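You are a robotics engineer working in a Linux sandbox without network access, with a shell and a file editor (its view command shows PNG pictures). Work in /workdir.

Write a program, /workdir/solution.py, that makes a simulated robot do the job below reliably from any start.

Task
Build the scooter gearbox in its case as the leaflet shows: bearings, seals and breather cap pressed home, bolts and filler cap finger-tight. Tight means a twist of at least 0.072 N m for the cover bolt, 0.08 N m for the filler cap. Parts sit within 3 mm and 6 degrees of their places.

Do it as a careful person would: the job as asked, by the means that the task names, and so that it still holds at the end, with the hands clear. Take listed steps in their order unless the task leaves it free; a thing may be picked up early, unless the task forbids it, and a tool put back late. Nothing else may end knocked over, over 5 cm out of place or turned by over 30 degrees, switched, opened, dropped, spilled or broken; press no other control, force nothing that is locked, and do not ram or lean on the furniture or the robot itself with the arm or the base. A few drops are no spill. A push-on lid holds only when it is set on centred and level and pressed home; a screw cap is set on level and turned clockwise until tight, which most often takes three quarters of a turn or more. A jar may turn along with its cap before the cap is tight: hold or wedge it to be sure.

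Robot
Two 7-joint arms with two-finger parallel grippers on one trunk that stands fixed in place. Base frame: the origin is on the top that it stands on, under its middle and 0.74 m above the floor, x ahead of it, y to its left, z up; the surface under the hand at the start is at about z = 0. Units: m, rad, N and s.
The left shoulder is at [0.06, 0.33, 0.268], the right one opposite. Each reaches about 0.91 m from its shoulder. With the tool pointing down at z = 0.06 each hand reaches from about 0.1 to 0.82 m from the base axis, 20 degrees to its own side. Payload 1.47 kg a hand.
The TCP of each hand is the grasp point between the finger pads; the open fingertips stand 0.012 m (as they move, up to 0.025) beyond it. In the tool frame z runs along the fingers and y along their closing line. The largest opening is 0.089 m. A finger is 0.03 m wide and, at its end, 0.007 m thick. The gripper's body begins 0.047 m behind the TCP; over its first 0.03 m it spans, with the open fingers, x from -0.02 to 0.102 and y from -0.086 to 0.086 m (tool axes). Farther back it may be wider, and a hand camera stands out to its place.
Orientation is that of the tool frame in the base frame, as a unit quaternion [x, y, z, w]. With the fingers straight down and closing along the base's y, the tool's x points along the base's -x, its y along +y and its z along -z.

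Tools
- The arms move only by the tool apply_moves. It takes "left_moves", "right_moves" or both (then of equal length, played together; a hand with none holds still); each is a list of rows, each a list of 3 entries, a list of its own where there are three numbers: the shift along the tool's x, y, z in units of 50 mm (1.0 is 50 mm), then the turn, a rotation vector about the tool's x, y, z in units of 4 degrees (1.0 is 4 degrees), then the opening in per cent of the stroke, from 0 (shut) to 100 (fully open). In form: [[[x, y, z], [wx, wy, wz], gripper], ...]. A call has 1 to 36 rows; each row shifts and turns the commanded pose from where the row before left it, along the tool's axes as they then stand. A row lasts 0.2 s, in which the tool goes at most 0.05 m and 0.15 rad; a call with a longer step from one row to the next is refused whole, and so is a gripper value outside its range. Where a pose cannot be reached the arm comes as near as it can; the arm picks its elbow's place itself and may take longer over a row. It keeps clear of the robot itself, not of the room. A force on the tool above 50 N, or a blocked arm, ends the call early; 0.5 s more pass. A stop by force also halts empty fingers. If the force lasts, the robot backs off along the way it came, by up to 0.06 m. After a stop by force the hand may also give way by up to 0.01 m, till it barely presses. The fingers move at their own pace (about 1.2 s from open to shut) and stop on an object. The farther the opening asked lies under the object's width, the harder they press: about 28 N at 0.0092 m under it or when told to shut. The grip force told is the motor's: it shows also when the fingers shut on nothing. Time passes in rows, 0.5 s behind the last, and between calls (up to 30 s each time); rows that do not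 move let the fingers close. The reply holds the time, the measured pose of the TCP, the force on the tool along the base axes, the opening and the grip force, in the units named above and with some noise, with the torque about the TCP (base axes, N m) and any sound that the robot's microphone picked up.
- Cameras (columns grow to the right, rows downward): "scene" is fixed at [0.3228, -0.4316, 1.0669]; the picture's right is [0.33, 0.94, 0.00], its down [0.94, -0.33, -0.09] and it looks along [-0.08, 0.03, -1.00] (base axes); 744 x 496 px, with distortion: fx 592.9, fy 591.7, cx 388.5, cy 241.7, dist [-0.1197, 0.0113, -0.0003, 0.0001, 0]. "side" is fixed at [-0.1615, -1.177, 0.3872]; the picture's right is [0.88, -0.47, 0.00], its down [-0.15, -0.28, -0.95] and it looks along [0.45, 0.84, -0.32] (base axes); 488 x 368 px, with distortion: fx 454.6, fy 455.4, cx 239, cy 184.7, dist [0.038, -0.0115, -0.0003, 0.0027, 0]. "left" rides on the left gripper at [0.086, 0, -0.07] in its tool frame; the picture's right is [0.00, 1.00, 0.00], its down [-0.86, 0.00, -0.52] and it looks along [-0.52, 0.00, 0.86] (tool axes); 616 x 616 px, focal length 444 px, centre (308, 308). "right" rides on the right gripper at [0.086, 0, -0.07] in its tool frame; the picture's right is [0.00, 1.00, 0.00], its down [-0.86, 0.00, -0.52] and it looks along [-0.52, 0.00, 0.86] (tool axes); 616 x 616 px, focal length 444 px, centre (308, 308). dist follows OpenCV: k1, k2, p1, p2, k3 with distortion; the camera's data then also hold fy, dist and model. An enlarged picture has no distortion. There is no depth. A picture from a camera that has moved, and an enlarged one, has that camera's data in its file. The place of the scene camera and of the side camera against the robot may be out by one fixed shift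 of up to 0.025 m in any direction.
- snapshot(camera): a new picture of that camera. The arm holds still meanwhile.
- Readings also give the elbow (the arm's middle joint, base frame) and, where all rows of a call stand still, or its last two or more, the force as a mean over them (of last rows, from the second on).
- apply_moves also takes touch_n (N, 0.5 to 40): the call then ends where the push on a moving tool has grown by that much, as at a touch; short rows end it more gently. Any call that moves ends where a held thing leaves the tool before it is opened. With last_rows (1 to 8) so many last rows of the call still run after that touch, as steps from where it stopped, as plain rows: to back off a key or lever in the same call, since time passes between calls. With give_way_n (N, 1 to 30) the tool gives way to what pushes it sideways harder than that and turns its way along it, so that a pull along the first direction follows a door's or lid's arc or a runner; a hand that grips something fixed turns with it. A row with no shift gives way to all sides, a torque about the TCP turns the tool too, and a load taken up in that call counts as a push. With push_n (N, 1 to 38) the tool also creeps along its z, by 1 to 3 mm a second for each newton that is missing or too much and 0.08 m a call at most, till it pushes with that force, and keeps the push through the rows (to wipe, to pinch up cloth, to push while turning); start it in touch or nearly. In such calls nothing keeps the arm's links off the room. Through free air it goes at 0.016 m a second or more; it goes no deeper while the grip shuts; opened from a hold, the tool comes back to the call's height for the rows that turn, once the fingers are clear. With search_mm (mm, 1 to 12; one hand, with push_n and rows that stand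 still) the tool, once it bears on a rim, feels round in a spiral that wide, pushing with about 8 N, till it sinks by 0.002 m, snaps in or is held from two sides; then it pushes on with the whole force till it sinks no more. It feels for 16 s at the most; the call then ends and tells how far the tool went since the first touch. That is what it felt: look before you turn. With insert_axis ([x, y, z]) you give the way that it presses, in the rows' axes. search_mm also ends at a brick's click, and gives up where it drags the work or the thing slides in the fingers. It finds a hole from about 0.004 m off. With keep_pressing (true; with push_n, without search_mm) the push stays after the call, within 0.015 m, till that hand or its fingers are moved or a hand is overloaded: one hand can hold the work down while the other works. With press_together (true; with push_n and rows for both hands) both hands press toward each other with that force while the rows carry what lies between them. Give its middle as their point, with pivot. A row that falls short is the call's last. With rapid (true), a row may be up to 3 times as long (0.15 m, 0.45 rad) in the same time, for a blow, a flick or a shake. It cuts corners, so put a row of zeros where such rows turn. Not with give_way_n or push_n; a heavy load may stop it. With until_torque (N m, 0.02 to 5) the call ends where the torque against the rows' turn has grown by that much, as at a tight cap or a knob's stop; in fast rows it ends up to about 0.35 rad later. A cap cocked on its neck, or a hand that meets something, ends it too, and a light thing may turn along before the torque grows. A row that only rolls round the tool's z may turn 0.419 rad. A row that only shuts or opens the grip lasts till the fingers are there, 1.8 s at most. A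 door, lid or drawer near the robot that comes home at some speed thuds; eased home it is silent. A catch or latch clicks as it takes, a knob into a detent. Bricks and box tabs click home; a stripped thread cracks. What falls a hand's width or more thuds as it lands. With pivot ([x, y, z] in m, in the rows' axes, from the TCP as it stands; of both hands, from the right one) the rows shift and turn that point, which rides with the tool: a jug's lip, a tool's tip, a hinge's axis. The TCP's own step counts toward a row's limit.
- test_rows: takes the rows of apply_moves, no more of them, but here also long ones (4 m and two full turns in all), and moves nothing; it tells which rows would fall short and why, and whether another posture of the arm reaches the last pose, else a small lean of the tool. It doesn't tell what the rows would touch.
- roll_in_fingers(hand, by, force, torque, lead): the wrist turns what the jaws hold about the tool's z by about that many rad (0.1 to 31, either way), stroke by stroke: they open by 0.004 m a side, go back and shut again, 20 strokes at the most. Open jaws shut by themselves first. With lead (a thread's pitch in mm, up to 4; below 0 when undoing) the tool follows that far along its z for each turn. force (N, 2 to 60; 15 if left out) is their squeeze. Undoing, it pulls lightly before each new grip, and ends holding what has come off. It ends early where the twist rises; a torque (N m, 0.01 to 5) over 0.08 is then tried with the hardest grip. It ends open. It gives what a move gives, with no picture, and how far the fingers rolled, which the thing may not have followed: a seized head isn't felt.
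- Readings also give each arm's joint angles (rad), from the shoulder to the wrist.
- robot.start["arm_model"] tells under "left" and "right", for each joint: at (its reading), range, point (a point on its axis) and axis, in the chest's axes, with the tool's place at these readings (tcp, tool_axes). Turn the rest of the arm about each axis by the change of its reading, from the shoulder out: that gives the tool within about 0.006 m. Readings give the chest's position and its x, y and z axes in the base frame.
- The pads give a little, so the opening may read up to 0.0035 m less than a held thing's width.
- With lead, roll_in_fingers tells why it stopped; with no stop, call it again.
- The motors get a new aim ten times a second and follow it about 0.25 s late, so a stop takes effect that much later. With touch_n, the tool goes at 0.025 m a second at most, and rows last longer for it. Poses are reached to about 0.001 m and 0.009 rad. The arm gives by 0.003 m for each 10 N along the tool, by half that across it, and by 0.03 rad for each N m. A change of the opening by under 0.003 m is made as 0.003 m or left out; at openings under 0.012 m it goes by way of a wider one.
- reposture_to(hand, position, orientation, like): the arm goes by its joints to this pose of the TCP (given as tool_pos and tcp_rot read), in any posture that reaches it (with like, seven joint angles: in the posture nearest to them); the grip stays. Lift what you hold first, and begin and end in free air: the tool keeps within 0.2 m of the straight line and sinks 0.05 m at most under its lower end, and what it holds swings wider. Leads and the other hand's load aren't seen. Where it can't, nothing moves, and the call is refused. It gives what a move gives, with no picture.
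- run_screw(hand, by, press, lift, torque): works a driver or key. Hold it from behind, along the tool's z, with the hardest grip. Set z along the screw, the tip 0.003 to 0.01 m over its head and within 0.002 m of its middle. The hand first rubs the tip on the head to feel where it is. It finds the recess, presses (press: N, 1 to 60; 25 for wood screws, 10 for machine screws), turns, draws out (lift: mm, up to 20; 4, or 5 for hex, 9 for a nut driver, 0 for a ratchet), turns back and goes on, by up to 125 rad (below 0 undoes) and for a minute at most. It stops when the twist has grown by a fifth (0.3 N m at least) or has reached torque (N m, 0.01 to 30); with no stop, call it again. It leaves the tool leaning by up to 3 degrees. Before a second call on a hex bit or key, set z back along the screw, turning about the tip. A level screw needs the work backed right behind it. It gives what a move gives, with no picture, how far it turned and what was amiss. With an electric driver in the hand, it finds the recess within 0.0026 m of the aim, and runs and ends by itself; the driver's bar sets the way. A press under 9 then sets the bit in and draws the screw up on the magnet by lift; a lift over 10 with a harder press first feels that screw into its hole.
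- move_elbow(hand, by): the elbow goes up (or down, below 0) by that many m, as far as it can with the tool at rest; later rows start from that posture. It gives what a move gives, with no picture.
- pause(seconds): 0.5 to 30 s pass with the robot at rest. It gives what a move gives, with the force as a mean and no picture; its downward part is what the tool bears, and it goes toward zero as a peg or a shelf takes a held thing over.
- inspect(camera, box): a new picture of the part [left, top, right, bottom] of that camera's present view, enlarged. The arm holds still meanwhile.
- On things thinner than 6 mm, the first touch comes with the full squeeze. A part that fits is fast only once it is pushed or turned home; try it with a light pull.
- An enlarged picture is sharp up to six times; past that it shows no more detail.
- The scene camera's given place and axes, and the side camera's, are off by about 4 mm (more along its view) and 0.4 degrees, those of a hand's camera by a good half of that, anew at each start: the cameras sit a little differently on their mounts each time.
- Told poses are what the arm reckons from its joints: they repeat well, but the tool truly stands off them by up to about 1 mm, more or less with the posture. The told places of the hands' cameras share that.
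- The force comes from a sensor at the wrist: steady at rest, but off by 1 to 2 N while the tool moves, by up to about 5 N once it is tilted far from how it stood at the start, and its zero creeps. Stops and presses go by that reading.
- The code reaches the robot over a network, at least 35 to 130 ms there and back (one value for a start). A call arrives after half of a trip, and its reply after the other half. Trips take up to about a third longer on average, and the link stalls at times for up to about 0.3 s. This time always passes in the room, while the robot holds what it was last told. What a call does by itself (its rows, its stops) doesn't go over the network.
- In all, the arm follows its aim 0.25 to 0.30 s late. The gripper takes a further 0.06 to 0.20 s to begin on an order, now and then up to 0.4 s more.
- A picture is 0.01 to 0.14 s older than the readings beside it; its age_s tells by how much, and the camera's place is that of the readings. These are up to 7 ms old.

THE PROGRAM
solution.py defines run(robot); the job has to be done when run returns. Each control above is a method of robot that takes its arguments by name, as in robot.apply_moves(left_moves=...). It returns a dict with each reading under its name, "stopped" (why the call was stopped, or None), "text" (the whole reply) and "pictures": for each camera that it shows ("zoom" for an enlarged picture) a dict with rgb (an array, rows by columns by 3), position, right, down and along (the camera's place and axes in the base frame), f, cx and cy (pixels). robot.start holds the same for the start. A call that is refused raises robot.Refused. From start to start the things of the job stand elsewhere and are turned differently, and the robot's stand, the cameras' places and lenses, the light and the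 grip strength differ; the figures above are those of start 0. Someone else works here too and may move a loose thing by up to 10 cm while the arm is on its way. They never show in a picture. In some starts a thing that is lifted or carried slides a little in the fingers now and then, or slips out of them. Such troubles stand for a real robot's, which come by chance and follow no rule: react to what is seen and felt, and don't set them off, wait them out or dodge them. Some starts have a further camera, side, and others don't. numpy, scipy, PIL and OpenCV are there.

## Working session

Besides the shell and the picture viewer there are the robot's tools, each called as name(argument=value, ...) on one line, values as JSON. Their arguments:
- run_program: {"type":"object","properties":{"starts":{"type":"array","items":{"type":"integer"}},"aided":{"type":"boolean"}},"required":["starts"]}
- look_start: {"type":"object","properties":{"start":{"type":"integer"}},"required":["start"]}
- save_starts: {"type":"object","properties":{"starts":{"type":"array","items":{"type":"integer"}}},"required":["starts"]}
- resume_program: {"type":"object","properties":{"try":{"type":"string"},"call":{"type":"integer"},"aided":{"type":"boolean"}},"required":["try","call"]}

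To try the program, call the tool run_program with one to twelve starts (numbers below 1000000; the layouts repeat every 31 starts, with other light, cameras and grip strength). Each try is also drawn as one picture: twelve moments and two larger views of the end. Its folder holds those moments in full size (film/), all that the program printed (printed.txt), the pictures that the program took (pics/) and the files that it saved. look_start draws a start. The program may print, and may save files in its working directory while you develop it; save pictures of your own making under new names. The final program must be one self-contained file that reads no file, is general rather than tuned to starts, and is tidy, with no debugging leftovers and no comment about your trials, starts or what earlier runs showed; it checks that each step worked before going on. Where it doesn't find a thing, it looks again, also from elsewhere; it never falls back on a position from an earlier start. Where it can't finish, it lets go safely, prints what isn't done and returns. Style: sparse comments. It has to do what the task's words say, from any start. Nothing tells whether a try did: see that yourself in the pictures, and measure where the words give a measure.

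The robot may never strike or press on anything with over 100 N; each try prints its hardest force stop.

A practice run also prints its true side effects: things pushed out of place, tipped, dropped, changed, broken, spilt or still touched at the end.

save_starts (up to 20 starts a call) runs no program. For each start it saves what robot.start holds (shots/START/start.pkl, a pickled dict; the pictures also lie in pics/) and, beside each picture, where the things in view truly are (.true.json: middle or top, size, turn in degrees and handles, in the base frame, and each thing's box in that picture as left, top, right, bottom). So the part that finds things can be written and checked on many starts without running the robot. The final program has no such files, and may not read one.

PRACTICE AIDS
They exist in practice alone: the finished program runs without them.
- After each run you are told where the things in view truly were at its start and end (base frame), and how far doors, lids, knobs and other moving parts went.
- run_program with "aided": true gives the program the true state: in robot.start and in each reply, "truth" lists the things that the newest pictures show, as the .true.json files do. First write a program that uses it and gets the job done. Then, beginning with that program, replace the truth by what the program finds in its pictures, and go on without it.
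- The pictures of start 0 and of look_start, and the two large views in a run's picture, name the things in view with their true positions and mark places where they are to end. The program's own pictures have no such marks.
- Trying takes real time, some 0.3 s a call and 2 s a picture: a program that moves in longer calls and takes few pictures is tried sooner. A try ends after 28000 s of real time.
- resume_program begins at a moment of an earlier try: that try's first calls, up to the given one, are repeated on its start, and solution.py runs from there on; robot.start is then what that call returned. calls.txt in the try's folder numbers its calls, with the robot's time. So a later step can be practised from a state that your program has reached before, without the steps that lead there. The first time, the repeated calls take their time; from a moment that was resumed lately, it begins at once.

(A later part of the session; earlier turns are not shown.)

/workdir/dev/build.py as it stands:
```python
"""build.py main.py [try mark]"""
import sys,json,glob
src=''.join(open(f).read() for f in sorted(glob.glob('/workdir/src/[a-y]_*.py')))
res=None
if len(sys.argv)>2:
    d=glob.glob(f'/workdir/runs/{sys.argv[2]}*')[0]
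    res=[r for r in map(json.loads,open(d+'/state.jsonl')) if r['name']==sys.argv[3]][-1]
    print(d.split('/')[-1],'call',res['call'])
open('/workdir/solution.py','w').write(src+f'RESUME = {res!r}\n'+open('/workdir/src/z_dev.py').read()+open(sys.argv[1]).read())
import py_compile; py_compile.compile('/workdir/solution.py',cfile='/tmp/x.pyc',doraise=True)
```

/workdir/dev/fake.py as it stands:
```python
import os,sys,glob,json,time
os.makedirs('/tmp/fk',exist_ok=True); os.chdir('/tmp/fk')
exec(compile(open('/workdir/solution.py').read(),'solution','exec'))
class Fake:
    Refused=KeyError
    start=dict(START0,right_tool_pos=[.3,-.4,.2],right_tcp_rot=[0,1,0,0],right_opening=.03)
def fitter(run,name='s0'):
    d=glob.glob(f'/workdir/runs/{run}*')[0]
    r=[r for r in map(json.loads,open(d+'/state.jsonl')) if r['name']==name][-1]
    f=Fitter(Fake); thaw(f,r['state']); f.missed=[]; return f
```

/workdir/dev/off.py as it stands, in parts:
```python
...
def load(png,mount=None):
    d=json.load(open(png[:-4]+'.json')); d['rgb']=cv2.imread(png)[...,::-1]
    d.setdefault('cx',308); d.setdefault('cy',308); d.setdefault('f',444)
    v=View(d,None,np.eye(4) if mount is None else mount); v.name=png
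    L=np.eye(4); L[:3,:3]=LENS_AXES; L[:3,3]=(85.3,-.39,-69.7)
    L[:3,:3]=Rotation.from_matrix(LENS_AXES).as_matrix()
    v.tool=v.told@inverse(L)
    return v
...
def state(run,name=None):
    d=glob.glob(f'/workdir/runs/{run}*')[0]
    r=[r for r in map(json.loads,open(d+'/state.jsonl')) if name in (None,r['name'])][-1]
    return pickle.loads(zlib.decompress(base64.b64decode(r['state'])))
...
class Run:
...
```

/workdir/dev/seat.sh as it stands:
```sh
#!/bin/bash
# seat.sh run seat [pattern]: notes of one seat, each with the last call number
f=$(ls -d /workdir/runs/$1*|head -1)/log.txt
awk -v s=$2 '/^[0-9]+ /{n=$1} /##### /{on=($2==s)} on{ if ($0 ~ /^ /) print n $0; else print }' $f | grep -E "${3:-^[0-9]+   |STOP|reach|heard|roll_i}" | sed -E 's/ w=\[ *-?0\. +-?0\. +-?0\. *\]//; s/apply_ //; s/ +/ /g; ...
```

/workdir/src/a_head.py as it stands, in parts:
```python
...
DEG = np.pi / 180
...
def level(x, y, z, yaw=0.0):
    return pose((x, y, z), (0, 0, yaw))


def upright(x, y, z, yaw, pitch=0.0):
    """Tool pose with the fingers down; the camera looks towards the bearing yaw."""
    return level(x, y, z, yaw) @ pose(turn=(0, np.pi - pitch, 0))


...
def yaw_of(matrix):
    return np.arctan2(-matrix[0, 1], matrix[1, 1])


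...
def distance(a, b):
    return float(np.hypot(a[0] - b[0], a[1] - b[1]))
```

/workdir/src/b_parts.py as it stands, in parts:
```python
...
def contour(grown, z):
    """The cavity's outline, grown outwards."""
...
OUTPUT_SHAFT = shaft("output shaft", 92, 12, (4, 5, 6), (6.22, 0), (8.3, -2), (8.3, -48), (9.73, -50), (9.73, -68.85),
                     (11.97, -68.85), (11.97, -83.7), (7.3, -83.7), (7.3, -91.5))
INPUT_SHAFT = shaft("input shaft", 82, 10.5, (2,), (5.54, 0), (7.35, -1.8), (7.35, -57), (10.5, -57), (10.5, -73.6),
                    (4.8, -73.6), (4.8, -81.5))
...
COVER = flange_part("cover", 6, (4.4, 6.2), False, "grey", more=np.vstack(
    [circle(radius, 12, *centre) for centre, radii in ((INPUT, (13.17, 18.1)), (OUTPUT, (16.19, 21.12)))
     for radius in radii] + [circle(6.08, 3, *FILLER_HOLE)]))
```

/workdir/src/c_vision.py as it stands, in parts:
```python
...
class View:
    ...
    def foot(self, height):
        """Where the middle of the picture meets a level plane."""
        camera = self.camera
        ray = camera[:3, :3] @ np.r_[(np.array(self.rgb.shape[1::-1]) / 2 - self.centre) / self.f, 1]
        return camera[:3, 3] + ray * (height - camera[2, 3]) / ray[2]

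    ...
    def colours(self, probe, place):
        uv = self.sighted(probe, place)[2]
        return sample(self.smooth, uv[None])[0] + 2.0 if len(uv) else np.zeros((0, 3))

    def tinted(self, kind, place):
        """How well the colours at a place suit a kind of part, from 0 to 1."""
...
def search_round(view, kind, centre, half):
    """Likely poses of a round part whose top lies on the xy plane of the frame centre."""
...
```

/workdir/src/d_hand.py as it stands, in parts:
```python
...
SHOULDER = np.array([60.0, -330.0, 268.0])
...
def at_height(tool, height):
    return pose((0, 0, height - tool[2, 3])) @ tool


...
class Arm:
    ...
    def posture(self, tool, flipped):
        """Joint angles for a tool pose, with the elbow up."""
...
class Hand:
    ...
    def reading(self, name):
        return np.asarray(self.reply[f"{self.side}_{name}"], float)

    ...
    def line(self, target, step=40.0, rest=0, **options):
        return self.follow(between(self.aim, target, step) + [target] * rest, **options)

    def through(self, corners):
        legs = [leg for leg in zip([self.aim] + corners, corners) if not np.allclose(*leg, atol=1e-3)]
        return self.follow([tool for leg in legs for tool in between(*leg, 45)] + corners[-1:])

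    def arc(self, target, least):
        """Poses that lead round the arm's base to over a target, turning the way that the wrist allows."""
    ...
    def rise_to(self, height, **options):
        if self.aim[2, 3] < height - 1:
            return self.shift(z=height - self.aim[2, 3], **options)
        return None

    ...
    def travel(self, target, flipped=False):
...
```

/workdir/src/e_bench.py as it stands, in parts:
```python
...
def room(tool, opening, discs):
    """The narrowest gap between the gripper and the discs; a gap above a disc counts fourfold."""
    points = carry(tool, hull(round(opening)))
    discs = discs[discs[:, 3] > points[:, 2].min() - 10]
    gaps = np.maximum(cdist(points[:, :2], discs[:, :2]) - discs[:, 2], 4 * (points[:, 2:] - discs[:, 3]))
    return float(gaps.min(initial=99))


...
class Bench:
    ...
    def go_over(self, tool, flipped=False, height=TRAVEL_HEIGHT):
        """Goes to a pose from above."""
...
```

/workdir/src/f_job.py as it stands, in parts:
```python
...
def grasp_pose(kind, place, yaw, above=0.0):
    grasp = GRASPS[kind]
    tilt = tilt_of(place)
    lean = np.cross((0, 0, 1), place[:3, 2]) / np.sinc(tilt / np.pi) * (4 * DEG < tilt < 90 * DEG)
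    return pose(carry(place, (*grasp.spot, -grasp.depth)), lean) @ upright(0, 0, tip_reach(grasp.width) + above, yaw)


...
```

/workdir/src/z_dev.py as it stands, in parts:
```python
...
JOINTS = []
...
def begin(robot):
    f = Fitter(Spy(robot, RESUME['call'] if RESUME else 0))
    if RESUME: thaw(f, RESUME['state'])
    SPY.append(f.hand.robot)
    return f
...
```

```bash
cd /workdir; cat > dev/x_body.py <<'EOF'
def run(robot):
    f = begin(robot); hand = f.hand; JOINTS.append(1)
    left = Hand(hand.robot, 'left'); left.rise_to(390); left.line(upright(320,170,400,-20*DEG))
    hand.asked = 13
    for x, y, yaw in ((435,-631,17), (424,-635,-77), (412,-616,73), (440,-700,133)):
      for hole, hy in (((205,-343),115), ((195,-518),125)):
        try:
            f.bench.go_over(upright(x, y, 110, yaw*DEG), True)
            q0 = hand.reading('joint angles')
            tool = upright(*hole, 183, hy*DEG)
            try: hand.through([at_height(c, 183) for c in hand.arc(tool, 215)] + [tool]); ok = 'ok'
            except Trouble: ok = 'SHORT'
            print((x, y, yaw), hole, ok, q0, hand.reading('joint angles'), hand.reading('elbow'), hand.arm.posture(tool, True))
            if ok != 'ok':
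                hand.rise_to(210); hand.travel(at_height(tool, 210), True); print('   again', hand.reading('joint angles'), hand.reading('elbow'))
            hand.line(at_height(tool, 100)); print('   low', hand.reading('joint angles'))
        except Trouble as e: print('T', e)
EOF
python dev/build.py dev/x_body.py
```

```text
(no output)
```

run_program(starts=[607], aided=true)

```text
start 607: the program ran to its end; ended at 125 s after 59 calls; force stops 0; side effects: none; picture: runs/048_start607/film.png
truly, at the start (base frame, m): input shaft middle [0.414, -0.335, 0.047], turned -84.0 degrees; countershaft middle [0.423, -0.419, 0.032], turned -84.0 degrees; output shaft middle [0.432, -0.504, 0.052], turned -84.0 degrees; final gear middle [0.261, -0.612, 0.011], turned -82.0 degrees; thrust washer middle [0.385, -0.567, 0.015], turned -101.0 degrees; hollow dowel middle [0.181, -0.723, 0.009], turned -65.0 degrees; hollow dowel middle [0.289, -0.737, 0.009], turned -115.0 degrees; case gasket middle [0.377, -0.153, 0.013], turned -93.0 degrees; gearbox cover middle [0.138, -0.153, 0.009], turned -86.0 degrees; small ball bearing middle [0.092, -0.564, 0.005], turned -121.0 degrees; medium ball bearing middle [0.069, -0.662, 0.006], turned -88.0 degrees; large ball bearing middle [0.13, -0.768, 0.006], turned -87.0 degrees; cover bolt middle [0.436, -0.631, 0.018], turned -103.0 degrees; cover bolt middle [0.427, -0.666, 0.018], turned -103.0 degrees; cover bolt middle [0.419, -0.701, 0.018], turned -103.0 degrees; cover bolt middle [0.411, -0.736, 0.018], turned -103.0 degrees
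truly, at the end (base frame, m): input shaft middle [0.414, -0.335, 0.047], turned -84.0 degrees; countershaft middle [0.423, -0.419, 0.032], turned -84.0 degrees; output shaft middle [0.432, -0.504, 0.052], turned -84.0 degrees; final gear middle [0.261, -0.612, 0.011], turned -82.0 degrees; thrust washer middle [0.385, -0.567, 0.015], turned -101.0 degrees; hollow dowel middle [0.181, -0.723, 0.009], turned -65.0 degrees; hollow dowel middle [0.289, -0.737, 0.009], turned -115.0 degrees; case gasket middle [0.377, -0.153, 0.013], turned -93.0 degrees; gearbox cover middle [0.138, -0.153, 0.009], turned -86.0 degrees; small ball bearing middle [0.092, -0.564, 0.005], turned -121.0 degrees; medium ball bearing middle [0.069, -0.662, 0.006], turned -88.0 degrees; large ball bearing middle [0.13, -0.768, 0.006], turned -87.0 degrees; cover bolt middle [0.436, -0.631, 0.018], turned -103.0 degrees; cover bolt middle [0.427, -0.666, 0.018], turned -103.0 degrees; cover bolt middle [0.419, -0.701, 0.018], turned -103.0 degrees; cover bolt middle [0.411, -0.736, 0.018], turned -103.0 degrees
(435, -631, 17) (205, -343) SHORT [-0.99  0.72  0.52  1.45  2.76 -1.07 -0.69] [-2.23  0.67  2.52  2.66  2.72 -1.09 -1.4 ] [-0.01 -0.47  0.52] [ 0.96 -0.78 -0.59  2.73  2.7  -1.15 -1.3 ]
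   again [ 0.88 -0.78 -0.51  2.66  2.76 -1.21 -1.37] [-0.03 -0.48  0.51]
   low [ 0.92 -0.56 -0.69  2.86  2.64 -0.8  -1.33]
(435, -631, 17) (195, -518) ok [-0.99  0.72  0.52  1.46  2.76 -1.07 -0.68] [-2.69  0.64  2.15  2.48  2.55 -1.12 -2.33] [-0.06 -0.44  0.52] [ 0.17 -0.42 -0.86  2.45  2.76 -1.02 -2.62]
   low [-2.53  0.5   1.88  2.6   2.47 -0.83 -2.3 ]
(424, -635, -77) (205, -343) SHORT [-1.01  0.69  0.5   1.49  2.78 -1.05  0.92] [-2.05  0.72  2.4   2.63  2.63 -1.13 -1.28] [ 0.01 -0.49  0.52] [ 0.96 -0.78 -0.59  2.73  2.7  -1.15 -1.3 ]
   again [ 0.88 -0.78 -0.52  2.66  2.76 -1.21 -1.38] [-0.03 -0.48  0.51]
   low [ 0.92 -0.56 -0.7   2.86  2.65 -0.8  -1.35]
(424, -635, -77) (195, -518) ok [-1.01  0.69  0.5   1.49  2.78 -1.05  0.92] [-2.58  0.76  2.12  2.5   2.46 -1.19 -2.19] [-0.07 -0.46  0.5 ] [ 0.17 -0.42 -0.86  2.45  2.76 -1.02 -2.62]
   low [-2.46  0.65  1.87  2.62  2.33 -0.92 -2.13]
(412, -616, 73) (205, -343) ok [ 1.72 -0.95 -1.89  1.69  2.19 -1.24 -1.21] [ 1.15 -0.91 -0.66  2.75  2.6  -1.23 -1.1 ] [ 0.01 -0.53  0.48] [ 0.96 -0.78 -0.59  2.73  2.7  -1.15 -1.3 ]
   low [ 1.18 -0.74 -0.84  2.9   2.45 -0.92 -1.05]
(412, -616, 73) (195, -518) ok [ 1.72 -0.95 -1.89  1.69  2.19 -1.24 -1.22] [ 0.73 -0.99 -1.03  2.54  2.31 -1.36 -1.97] [-0.08 -0.52  0.45] [ 0.17 -0.42 -0.86  2.45  2.76 -1.02 -2.62]
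   low [ 0.78 -0.93 -1.27  2.67  2.13 -1.13 -1.89]
(440, -700, 133) (205, -343) SHORT [-1.04  0.94  0.59  1.1   2.64 -1.23 -2.8 ] [-2.34  0.67  2.61  2.68  2.77 -1.08 -1.47] [-0.02 -0.45  0.53] [ 0.96 -0.78 -0.59  2.73  2.7  -1.15 -1.3 ]
   again [ 0.87 -0.78 -0.51  2.66  2.76 -1.21 -1.37] [-0.03 -0.48  0.51]
   low [ 0.92 -0.56 -0.69  2.86  2.65 -0.8  -1.34]
(440, -700, 133) (195, -518) ok [-1.04  0.94  0.59  1.1   2.64 -1.23 -2.81] [-2.68  0.65  2.15  2.48  2.54 -1.13 -2.32] [-0.06 -0.44  0.52] [ 0.17 -0.42 -0.86  2.45  2.76 -1.02 -2.62]
   low [-2.53  0.52  1.88  2.6   2.46 -0.84 -2.29]
```

```bash
cd /workdir; for r in runs/047_*; do echo -n "$(basename $r) "; dev/seat.sh $(basename $r) 11 'found|usual|hold|grip' | head -5 | cut -d' ' -f2- | tr '\n' '|' | cut -c1-260; echo; done; cat > /tmp/t.py <<'EOF'
exec(open('/workdir/dev/fake.py').read())
def truth(s):
    out=[]
    for f in glob.glob(f'/workdir/shots/{s%31}/pics/*.true.json'):
        for t in json.load(open(f))['things']:
            if not any(o['name']==t['name'] and np.allclose(o['centre'],t['centre'],atol=.002) for o in out): out.append(t)
    return out
discs=np.array([(*SHOULDER[:2],83,400)])
for s in range(31):
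    T=truth(s)
    c=[t for t in T if t['name']=='gearbox cover']
    if not c: print(s,'none'); continue
    c=c[0]; place=level(1000*c['centre'][0],1000*c['centre'][1],6,c['yaw']*DEG)
    p=[max(room(grasp_pose(COVER,place,yaw_of(place)+(t+k)*DEG),54,discs) for t in (90,270)) for k in (0,-20,20,-30,30)]
    if p[0]<20: print(s,place[:2,3],c['yaw'],np.array(p))
EOF
python /tmp/t.py
```

```text
047_start600 found [235.57 -184.94 3. ] 0.00|usual 4.52 0.00|grip 42.20 [0.42 -0.41 -0.47] [-0.4 0.9 0.4]|hold [0.63 46.48 24.69] [0.01 0. -0.04] 0.02 [0.1 -0.11] 0.75|hold [0.75 46.5 24.36] [-0.01 -0. 0. ] 0.00 [0.15 -0.08] 0.74|

047_start601 found [141.72 -158.04 3. ] 0.00|usual -25.46 0.00|grip 41.80 [0.47 -0.22 0.44] [-0.1 -1. 0.5]|hold [0.57 46.62 25.65] [0.03 -0.01 -0.05] 0.01 [0.05 -0.11] 0.70|hold [0.68 46.63 25.39] [-0.02 -0. 0.01] 0.01 [0.13 -0.07] 0.70|

047_start602 found [222.75 -183.68 3. ] 0.00|usual -1.27 0.00|grip 41.90 [-0.12 -0.24 0.56] [-1.1 0.9 0.4]|hold [-0.02 46.59 25.84] [-0.01 0. 0.03] -0.01 [-0.2 0.02] 0.72|hold [0.09 46.63 25.49] [-0. 0. -0.01] 0.01 [-0.1 0.04] 0.71|

047_start603 found [184.66 -138.12 3. ] 0.00|usual 12.20 0.00|grip 42.20 [0.53 0.02 -0.44] [0.2 -0.9 0.6]|hold [0.54 46.64 24.72] [0.03 -0. -0.08] 0.03 [-0.05 -0.12] 0.71|hold [0.61 46.65 24.53] [-0.01 -0. 0.01] 0.00 [-0.01 -0.1 ] 0.72|

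047_start604 
047_start605 found [188.22 -144.88 3. ] 0.00|usual 5.13 0.00|grip 42.00 [-0.31 -0.2 -0.28] [-0.1 -0.3 0. ]|hold [-0.42 46.44 24.77] [0.01 0.01 -0.07] 0.04 [0.13 -0.25] 0.73|hold [-0.25 46.5 24.25] [-0.01 -0. 0.01] -0.00 [0.14 -0.24] 0.74|

047_start606 found [135.07 -153.38 3. ] 0.00|usual -8.14 0.00|grip 41.90 [0.1 0.16 0.12] [0. 0.6 -0.1]|hold [0.08 46.63 25.25] [-0.03 -0. -0.06] 0.05 [-0.1 -0.21] 0.71|hold [0.17 46.65 24.91] [-0. 0. 0.01] -0.00 [-0.08 -0.19] 0.72|

047_start607 found [138.78 -151.83 3. ] 0.00|usual -7.51 0.00|grip 42.10 [0.34 -0.43 0.06] [-1.5 -0.7 2.1]|hold [-0.39 46.48 25.39] [0.03 0.02 -0.03] -0.00 [-0.35 0.04] 0.72|hold [-0.09 46.59 24.73] [-0.01 -0. 0.02] -0.00 [-0.32 0.06] 0.72|

047_start608 
047_start609 found [215.84 -134. 3. ] 0.00|usual 15 0.00|grip 42.10 [0.14 -0.08 -0.18] [0.1 -0.2 0.1]|found [214.21 -133.11 2.57] 0.82|usual 15 0.82|

047_start610 found [220.93 -133.83 3. ] 0.00|usual 15 0.00|grip 42.00 [-0.21 -0.07 -0.39] [0.9 -0.2 0. ]|hold [-0.06 46.36 24.74] [0. 0.02 -0.02] 0.01 [-0.1 -0. ] 0.74|hold [-0.02 46.39 24.63] [-0.01 -0.01 -0.01] 0.01 [-0.03 0.03] 0.74|

047_start619 found [126.97 -162.56 3. ] 0.00|usual -18.34 0.00|found [127.83 -162.57 3. ] 0.00|usual -38.06 0.00|reposture_to REFUSED it found no way there; nothing moved|

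3 [ 156. -135.] -108.0 [17.13 17.33 14.19 16.73 13.62]
4 [ 170. -163.] -99.0 [1.36 4.32 5.09 6.7  9.99]
5 [ 180. -164.] -93.0 [10.06 13.32 18.83 13.18 26.03]
7 [ 122. -148.] -91.0 [-5.31 -3.64 -8.46 -4.37 -3.71]
8 [ 150. -144.] -99.0 [ 8.32 10.55  5.05  8.91  9.03]
12 [ 144. -160.] -79.0 [-0.28 -1.06 11.02  0.35 18.73]
17 [ 136. -153.] -101.0 [ -7.42  -4.86 -10.57  -7.32  -8.64]
18 [ 138. -153.] -86.0 [-4.24 -1.1   2.36  0.96  8.24]
26 [ 175. -173.] -87.0 [ 6.69  4.3  18.43  6.64 25.72]
29 [ 177. -158.] -103.0 [ 9.42 12.19  9.59 13.25 14.43]
30 [ 126. -164.] -90.0 [-20.   -17.22 -18.   -15.55 -13.1 ]
```

```bash
cd /workdir; cat > dev/x_body.py <<'EOF'
def run(robot):
    f = begin(robot); hand = f.hand; JOINTS.append(1)
    left = Hand(hand.robot, 'left'); left.rise_to(390); left.line(upright(320,170,400,-20*DEG))
    hand.asked = 54
    for yaw in (0, 30, -30, 60, 180, 150, 210, 240):
        tool = upright(127.3, -209.3, 140, yaw*DEG)
        try:
            f.bench.go_over(tool, True)
            r = robot.test_rows(right_moves=[[[0,0,.2],[0,0,0],61]]*11)
            print(yaw, hand.reading('joint angles'), r['text'][:170].replace('\n', ' '))
        except Trouble as e: print(yaw, 'T', e)
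EOF
python dev/build.py dev/x_body.py; grep -h -m1 -A14 '##### 11' runs/047_start60[167]/log.txt | grep -E 'g=0.0 ' | cut -c1-140
```

```text
483 apply_ r2 d=[0. 0. 0.] w=[0. 0. 0.] g=0.0 -> t=628 p=[ 154.6 -204.1   31.4] yaw=11.3 tilt=[ 0.  -0.1] F=[-0.1 -1.   0.5] T=[ 0.22 -0.01 
485 apply_ r2 d=[0. 0. 0.] w=[0. 0. 0.] g=0.0 -> t=648 p=[ 129.6 -197.1   30.9] yaw=-10.8 tilt=[-0.  -0.1] F=[ 0.   0.6 -0.1] T=[-0.23  0.07
523 apply_ r2 d=[0. 0. 0.] w=[0. 0. 0.] g=0.0 -> t=689 p=[ 143.1 -199.1   31. ] yaw=4.2 tilt=[0.2 0. ] F=[-1.5 -0.7  2.1] T=[0.08 0.01 0.14]
```

run_program(starts=[619], aided=true)

```text
start 619: the program ran to its end; ended at 53 s after 42 calls; force stops 0; side effects: none; picture: runs/049_start619/film.png
truly, at the start (base frame, m): input shaft middle [0.399, -0.324, 0.047], turned -84.0 degrees; countershaft middle [0.408, -0.408, 0.032], turned -84.0 degrees; output shaft middle [0.417, -0.493, 0.052], turned -84.0 degrees; final gear middle [0.247, -0.643, 0.011], turned -86.0 degrees; thrust washer middle [0.379, -0.557, 0.015], turned -105.0 degrees; hollow dowel middle [0.098, -0.649, 0.009], turned -73.0 degrees; hollow dowel middle [0.384, -0.729, 0.009], turned -124.0 degrees; case gasket middle [0.35, -0.109, 0.013], turned -100.0 degrees; gearbox cover middle [0.126, -0.164, 0.009], turned -90.0 degrees; small ball bearing middle [0.11, -0.508, 0.005], turned -70.0 degrees; medium ball bearing middle [0.078, -0.594, 0.006], turned -109.0 degrees; large ball bearing middle [0.139, -0.758, 0.006], turned -92.0 degrees; cover bolt middle [0.428, -0.639, 0.018], turned -91.0 degrees; cover bolt middle [0.428, -0.675, 0.018], turned -91.0 degrees; cover bolt middle [0.427, -0.711, 0.018], turned -91.0 degrees; cover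 bolt middle [0.426, -0.747, 0.018], turned -91.0 degrees
truly, at the end (base frame, m): input shaft middle [0.399, -0.324, 0.047], turned -84.0 degrees; countershaft middle [0.408, -0.408, 0.032], turned -84.0 degrees; output shaft middle [0.417, -0.493, 0.052], turned -84.0 degrees; final gear middle [0.247, -0.643, 0.011], turned -86.0 degrees; thrust washer middle [0.379, -0.557, 0.015], turned -105.0 degrees; hollow dowel middle [0.098, -0.649, 0.009], turned -73.0 degrees; hollow dowel middle [0.384, -0.729, 0.009], turned -124.0 degrees; case gasket middle [0.35, -0.109, 0.013], turned -100.0 degrees; gearbox cover middle [0.126, -0.164, 0.009], turned -90.0 degrees; small ball bearing middle [0.11, -0.508, 0.005], turned -70.0 degrees; medium ball bearing middle [0.078, -0.594, 0.006], turned -109.0 degrees; large ball bearing middle [0.139, -0.758, 0.006], turned -92.0 degrees; cover bolt middle [0.428, -0.639, 0.018], turned -91.0 degrees; cover bolt middle [0.428, -0.675, 0.018], turned -91.0 degrees; cover bolt middle [0.427, -0.711, 0.018], turned -91.0 degrees; cover bolt middle [0.426, -0.747, 0.018], turned -91.0 degrees
0 [ 2.08 -0.72 -0.62  2.82  2.67 -0.99  1.85] right hand would fall short: row 11 (row 11: the arm would meet the robot's body; short by 0.01 m and 0.0 rad; no clear posture reaches the last pose from here; it does w
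30 T the arm cannot reach there
-30 T the arm cannot reach there
60 T the arm cannot reach there
180 [ 1.99 -0.69 -0.57  2.82  2.71 -0.97 -1.36] right hand would fall short: row 10, 11 (row 10: the arm would meet the robot's body; short by 0.004 m and 0.0 rad; no clear posture reaches the last pose from here; it d
150 T the arm cannot reach there
210 [ 2.01 -0.7  -0.58  2.82  2.7  -0.98 -1.86] every row is in reach
240 [ 2.02 -0.7  -0.59  2.82  2.7  -0.98 -2.38] every row is in reach
```

```bash
cd /workdir; cat > /tmp/t.py <<'EOF'
exec(open('/workdir/dev/off.py').read())
R=Run('047_start604')
ns=sorted(R.pic)[:14]
for n in ns:
    v=load(R.pic[n])
    for kind in (INPUT_SHAFT,OUTPUT_SHAFT):
        c=level(*v.foot(kind.top))
        for s,p in search_round(v,kind,c,190):
            t=v.tinted(kind,p)
            near=min(distance(p[:3,3],q) for q in ((368,-350),(415,-513)))<8
            if s*t>.3 or near:
                cols=[v.colours(pr,p) for _,pr in kind.probes]
                print(n,kind.name,p[:2,3],round(s,2),round(t,2),'*' if near else '',[np.round(np.median(np.log(c[:,:2]/c[:,1:]),0),2) if len(c) else None for c in cols])
EOF
python /tmp/t.py
```

```text
13 input shaft [ 478.43 -634.34] 0.82 0.99  [array([0.11, 0.12]), array([0.11, 0.11]), array([0.32, 0.32])]
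14 input shaft [ 478.15 -634.32] 0.83 0.99  [array([0.12, 0.12]), array([0.11, 0.11]), array([0.32, 0.33])]
14 input shaft [ 410.83 -518.69] 0.4 0.0 * [array([0.23, 0.21]), array([0.31, 0.36]), array([0.37, 0.42])]
14 output shaft [ 413.23 -508.68] 0.98 0.12 * [array([0.1 , 0.09]), array([0.2 , 0.19]), array([0.31, 0.38])]
14 output shaft [ 475.12 -636.25] 0.51 0.71  [array([0.12, 0.12]), array([0.11, 0.11]), array([0.32, 0.32])]
17 input shaft [ 477.03 -392.49] 0.72 0.55  [array([0.12, 0.13]), array([0.11, 0.12]), array([0.31, 0.33])]
17 input shaft [ 414.6  -521.14] 0.5 0.97  [array([0.13, 0.13]), array([0.13, 0.1 ]), array([0.25, 0.26])]
17 input shaft [ 479.74 -361.54] 0.37 0.91  [array([0.11, 0.12]), array([0.11, 0.11]), array([0.3 , 0.29])]
17 input shaft [ 479.2  -420.17] 0.34 0.94  [array([0.11, 0.11]), array([0.11, 0.12]), array([0.31, 0.31])]
17 output shaft [ 303.42 -413.54] 0.93 0.71  [array([0.15, 0.14]), array([-0.02, -0.08]), array([0.32, 0.31])]
17 output shaft [ 412.53 -516.14] 0.87 0.38 * [array([0.13, 0.13]), array([0.16, 0.14]), array([0.32, 0.41])]
17 output shaft [ 482.56 -489.54] 0.41 0.75  [array([0.11, 0.11]), array([0.12, 0.13]), array([0.29, 0.31])]
17 output shaft [ 475.51 -363.05] 0.4 0.96  [array([0.11, 0.12]), array([0.12, 0.11]), array([0.3 , 0.31])]
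18 input shaft [ 365.35 -348.21] 0.99 0.3 * [array([0., 0.]), array([0.17, 0.16]), array([0.3 , 0.37])]
18 input shaft [ 477.18 -392.18] 0.78 0.55  [array([0.13, 0.13]), array([0.11, 0.12]), array([0.31, 0.32])]
18 input shaft [ 479.35 -420.41] 0.35 0.89  [array([0.11, 0.11]), array([0.11, 0.12]), array([0.31, 0.31])]
18 input shaft [ 479.35 -361.78] 0.34 0.94  [array([0.12, 0.12]), array([0.12, 0.12]), array([0.3 , 0.29])]
18 output shaft [ 365.66 -350.69] 0.97 0.13 * [array([0., 0.]), array([0.24, 0.25]), array([0.3 , 0.37])]
18 output shaft [ 303.23 -413.66] 0.92 0.67  [array([0.15, 0.14]), array([-0.02, -0.08]), array([0.32, 0.31])]
18 output shaft [ 479.11 -413.12] 0.43 0.77  [array([0.11, 0.11]), array([0.11, 0.12]), array([0.31, 0.32])]
18 output shaft [ 475.31 -363.17] 0.37 0.88  [array([0.11, 0.12]), array([0.12, 0.12]), array([0.3 , 0.31])]
21 input shaft [ 369.   -349.45] 0.99 0.51 * [array([0.1 , 0.08]), array([0.16, 0.13]), array([0.3 , 0.38])]
21 input shaft [ 384.75 -435.76] 0.94 0.36  [array([0.12, 0.11]), array([0.15, 0.14]), array([0.16, 0.14])]
21 input shaft [ 419.49 -521.53] 0.49 0.76  [array([0.13, 0.13]), array([0.14, 0.1 ]), array([0.26, 0.26])]
21 input shaft [ 420.58 -516.1 ] 0.44 0.66 * [array([0.13, 0.12]), array([0.15, 0.13]), array([0.32, 0.39])]
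21 input shaft [ 473.78 -426.53] 0.41 0.89  [array([0.11, 0.12]), array([0.11, 0.12]), array([0.32, 0.33])]
21 output shaft [ 367.1  -353.57] 0.96 0.02 * [array([0.1 , 0.08]), array([0.32, 0.35]), array([0.3 , 0.38])]
21 output shaft [ 416.5  -517.51] 0.7 0.4 * [array([0.13, 0.13]), array([0.16, 0.13]), array([0.32, 0.42])]
21 output shaft [ 475.67 -351.94] 0.42 0.97  [array([0.12, 0.13]), array([0.12, 0.12]), array([0.3, 0.3])]
21 output shaft [ 477.3  -382.34] 0.34 1.0  [array([0.12, 0.13]), array([0.11, 0.12]), array([0.32, 0.33])]
22 input shaft [ 368.21 -349.4 ] 0.56 0.49 * [array([0.11, 0.08]), array([0.16, 0.14]), array([0.3 , 0.37])]
22 output shaft [ 366.9  -353.52] 0.51 0.02 * [array([0.1 , 0.08]), array([0.31, 0.34]), array([0.3 , 0.38])]
26 input shaft [ 242.89 -155.87] 0.33 1.0  [array([0.1 , 0.07]), array([0.1 , 0.07]), array([0.3 , 0.31])]
```

```bash
cd /workdir; cat > dev/survey_data.py <<'EOF'
exec(open('/workdir/dev/off.py').read())
exec(compile(open('/workdir/src/e_bench.py').read(),'e','exec'))
def dbg(*a): pass
def surveys():
    seen={}
    for d in sorted(glob.glob('/workdir/runs/0*')):
        if not os.path.exists(d+'/log.txt') or not os.path.exists(d+'/state.jsonl'): continue
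        L=open(d+'/log.txt').read().split('\n')
        boxes=[l for l in L if ' inspec ' in l][:14]
        if len(boxes)<14 or not all('390]' in b for b in boxes) or not L[0].startswith('1 '): continue
        seen[int(d.split('start')[1])]=os.path.basename(d)
    return seen
def survey_views(name):
    p=sorted(glob.glob(f'/workdir/runs/{name}/pics/*_zoom.png'),key=lambda p:int(os.path.basename(p).split('_')[0]))[:14]
    return [load(x) for x in p]
EOF
cat > /tmp/t.py <<'EOF'
exec(open('/workdir/dev/survey_data.py').read())
S=surveys(); print(len(S))
for s,name in S.items():
    try: st=state(name,'s0')
    except Exception: continue
    case=st['bench']['case']; V=survey_views(name); out=[]; med=[]
    for v in V:
        c=v.colours(contour(3,0),case)
        if len(c)>100: out.append(np.r_[np.median(np.log(c[:,:2]/c[:,1:]),0),np.median(c)])
        c=v.smooth[::8,::8].reshape(-1,3)+2.; med.append(np.median(np.log(c[:,:2]/c[:,1:]),0))
    xs=max(p[0,3] for k,p in st['loose'])-case[0,3]
    print(s,np.median(out,0),np.ptp(out,axis=0),np.median(med,0)-np.median(out,0)[:2],round(xs))
EOF
python /tmp/t.py
```

```text
44
404 [  0.03  -0.05 157.5 ] [0. 0. 1.] [0.21 0.22] 205
405 [  0.03  -0.02 165.5 ] [0. 0. 9.] [0.2  0.22] 204
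408 [  0.05  -0.03 200.  ] [0. 0. 0.] [0.2  0.23] 242
409 [  0.07   0.01 157.25] [0.  0.  6.5] [0.2  0.22] 177
412 [  0.01  -0.04 127.5 ] [0. 0. 5.] [0.2  0.23] 209
413 [ -0.04  -0.07 226.  ] [0. 0. 0.] [0.2  0.23] 206
415 [  0.03   0.01 160.  ] [0. 0. 2.] [0.21 0.23] 193
417 [  0.07   0.07 210.5 ] [ 0.  0. 17.] [0.19 0.23] 165
423 [  0.08   0.   153.  ] [0. 0. 0.] [0.19 0.2 ] 207
424 [  0.07   0.   126.5 ] [ 0.  0. 11.] [0.21 0.23] 199
429 [  0.07   0.   164.  ] [0. 0. 8.] [0.2  0.23] 197
433 [  0.04   0.02 209.  ] [0. 0. 0.] [0.19 0.22] 187
500 [  0.04   0.02 179.  ] [0. 0. 0.] [0.19 0.21] 197
501 [  0.01  -0.06 166.  ] [0. 0. 0.] [0.2  0.23] 241
502 [  0.04  -0.03 160.5 ] [ 0.01  0.   19.  ] [0.2  0.22] 178
503 [  0.01  -0.05 185.  ] [0. 0. 0.] [0.2  0.22] 184
504 [  0.08   0.07 144.  ] [0. 0. 0.] [0.2  0.23] 175
505 [  0.03  -0.05 200.  ] [0. 0. 2.] [0.21 0.22] 211
506 [  0.09   0.02 193.  ] [0. 0. 0.] [0.2  0.23] 203
507 [  0.02   0.01 135.5 ] [0. 0. 1.] [0.21 0.23] 167
508 [  0.01  -0.05 144.  ] [ 0.  0. 10.] [0.2  0.23] 194
509 [  0.02  -0.04 168.5 ] [0. 0. 3.] [0.2  0.22] 183
510 [  0.05   0.05 133.5 ] [ 0.  0. 13.] [0.2  0.23] 168
511 [  0.05   0.03 193.  ] [0. 0. 0.] [0.2  0.22] 193
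512 [  0.01  -0.02 156.5 ] [0.01 0.01 5.  ] [0.21 0.21] 204
513 [  0.05   0.02 152.  ] [0. 0. 0.] [0.2  0.23] 197
514 [  0.01  -0.03 136.  ] [0. 0. 0.] [0.22 0.22] 198
516 [  0.1    0.05 166.  ] [0. 0. 0.] [0.21 0.23] 206
517 [  0.02   0.02 205.5 ] [ 0.  0. 15.] [0.2  0.23] 201
515 [ -0.    -0.02 185.  ] [0. 0. 0.] [0.21 0.23] 206
526 [  0.01  -0.05 191.  ] [0. 0. 0.] [0.2  0.22] 185
544 [  0.07  -0.01 177.  ] [0. 0. 0.] [0.2  0.22] 197
600 [ -0.02  -0.01 161.  ] [ 0.  0. 26.] [0.2  0.21] 170
601 [  0.03  -0.03 151.5 ] [ 0.  0. 11.] [0.2  0.23] 198
602 [  0.06  -0.01 171.5 ] [ 0.  0. 15.] [0.2  0.23] 181
603 [  0.03   0.   154.  ] [0. 0. 8.] [0.21 0.22] 168
604 [  0.11   0.08 160.  ] [0. 0. 0.] [0.19 0.22] 239
605 [  0.05   0.01 161.  ] [0. 0. 2.] [0.2  0.23] 206
606 [  0.04  -0.01 199.  ] [0. 0. 0.] [0.2  0.22] 197
607 [  0.06  -0.01 159.  ] [0. 0. 0.] [0.2  0.22] 198
608 [  0.02  -0.03 187.  ] [0. 0. 0.] [0.2  0.23] 205
609 [  0.06   0.06 195.  ] [0. 0. 0.] [0.19 0.22] 207
610 [  0.02  -0.04 178.5 ] [ 0.  0. 13.] [0.2  0.22] 201
619 [ -0.02  -0.01 165.  ] [0. 0. 0.] [0.19 0.21] 187
```

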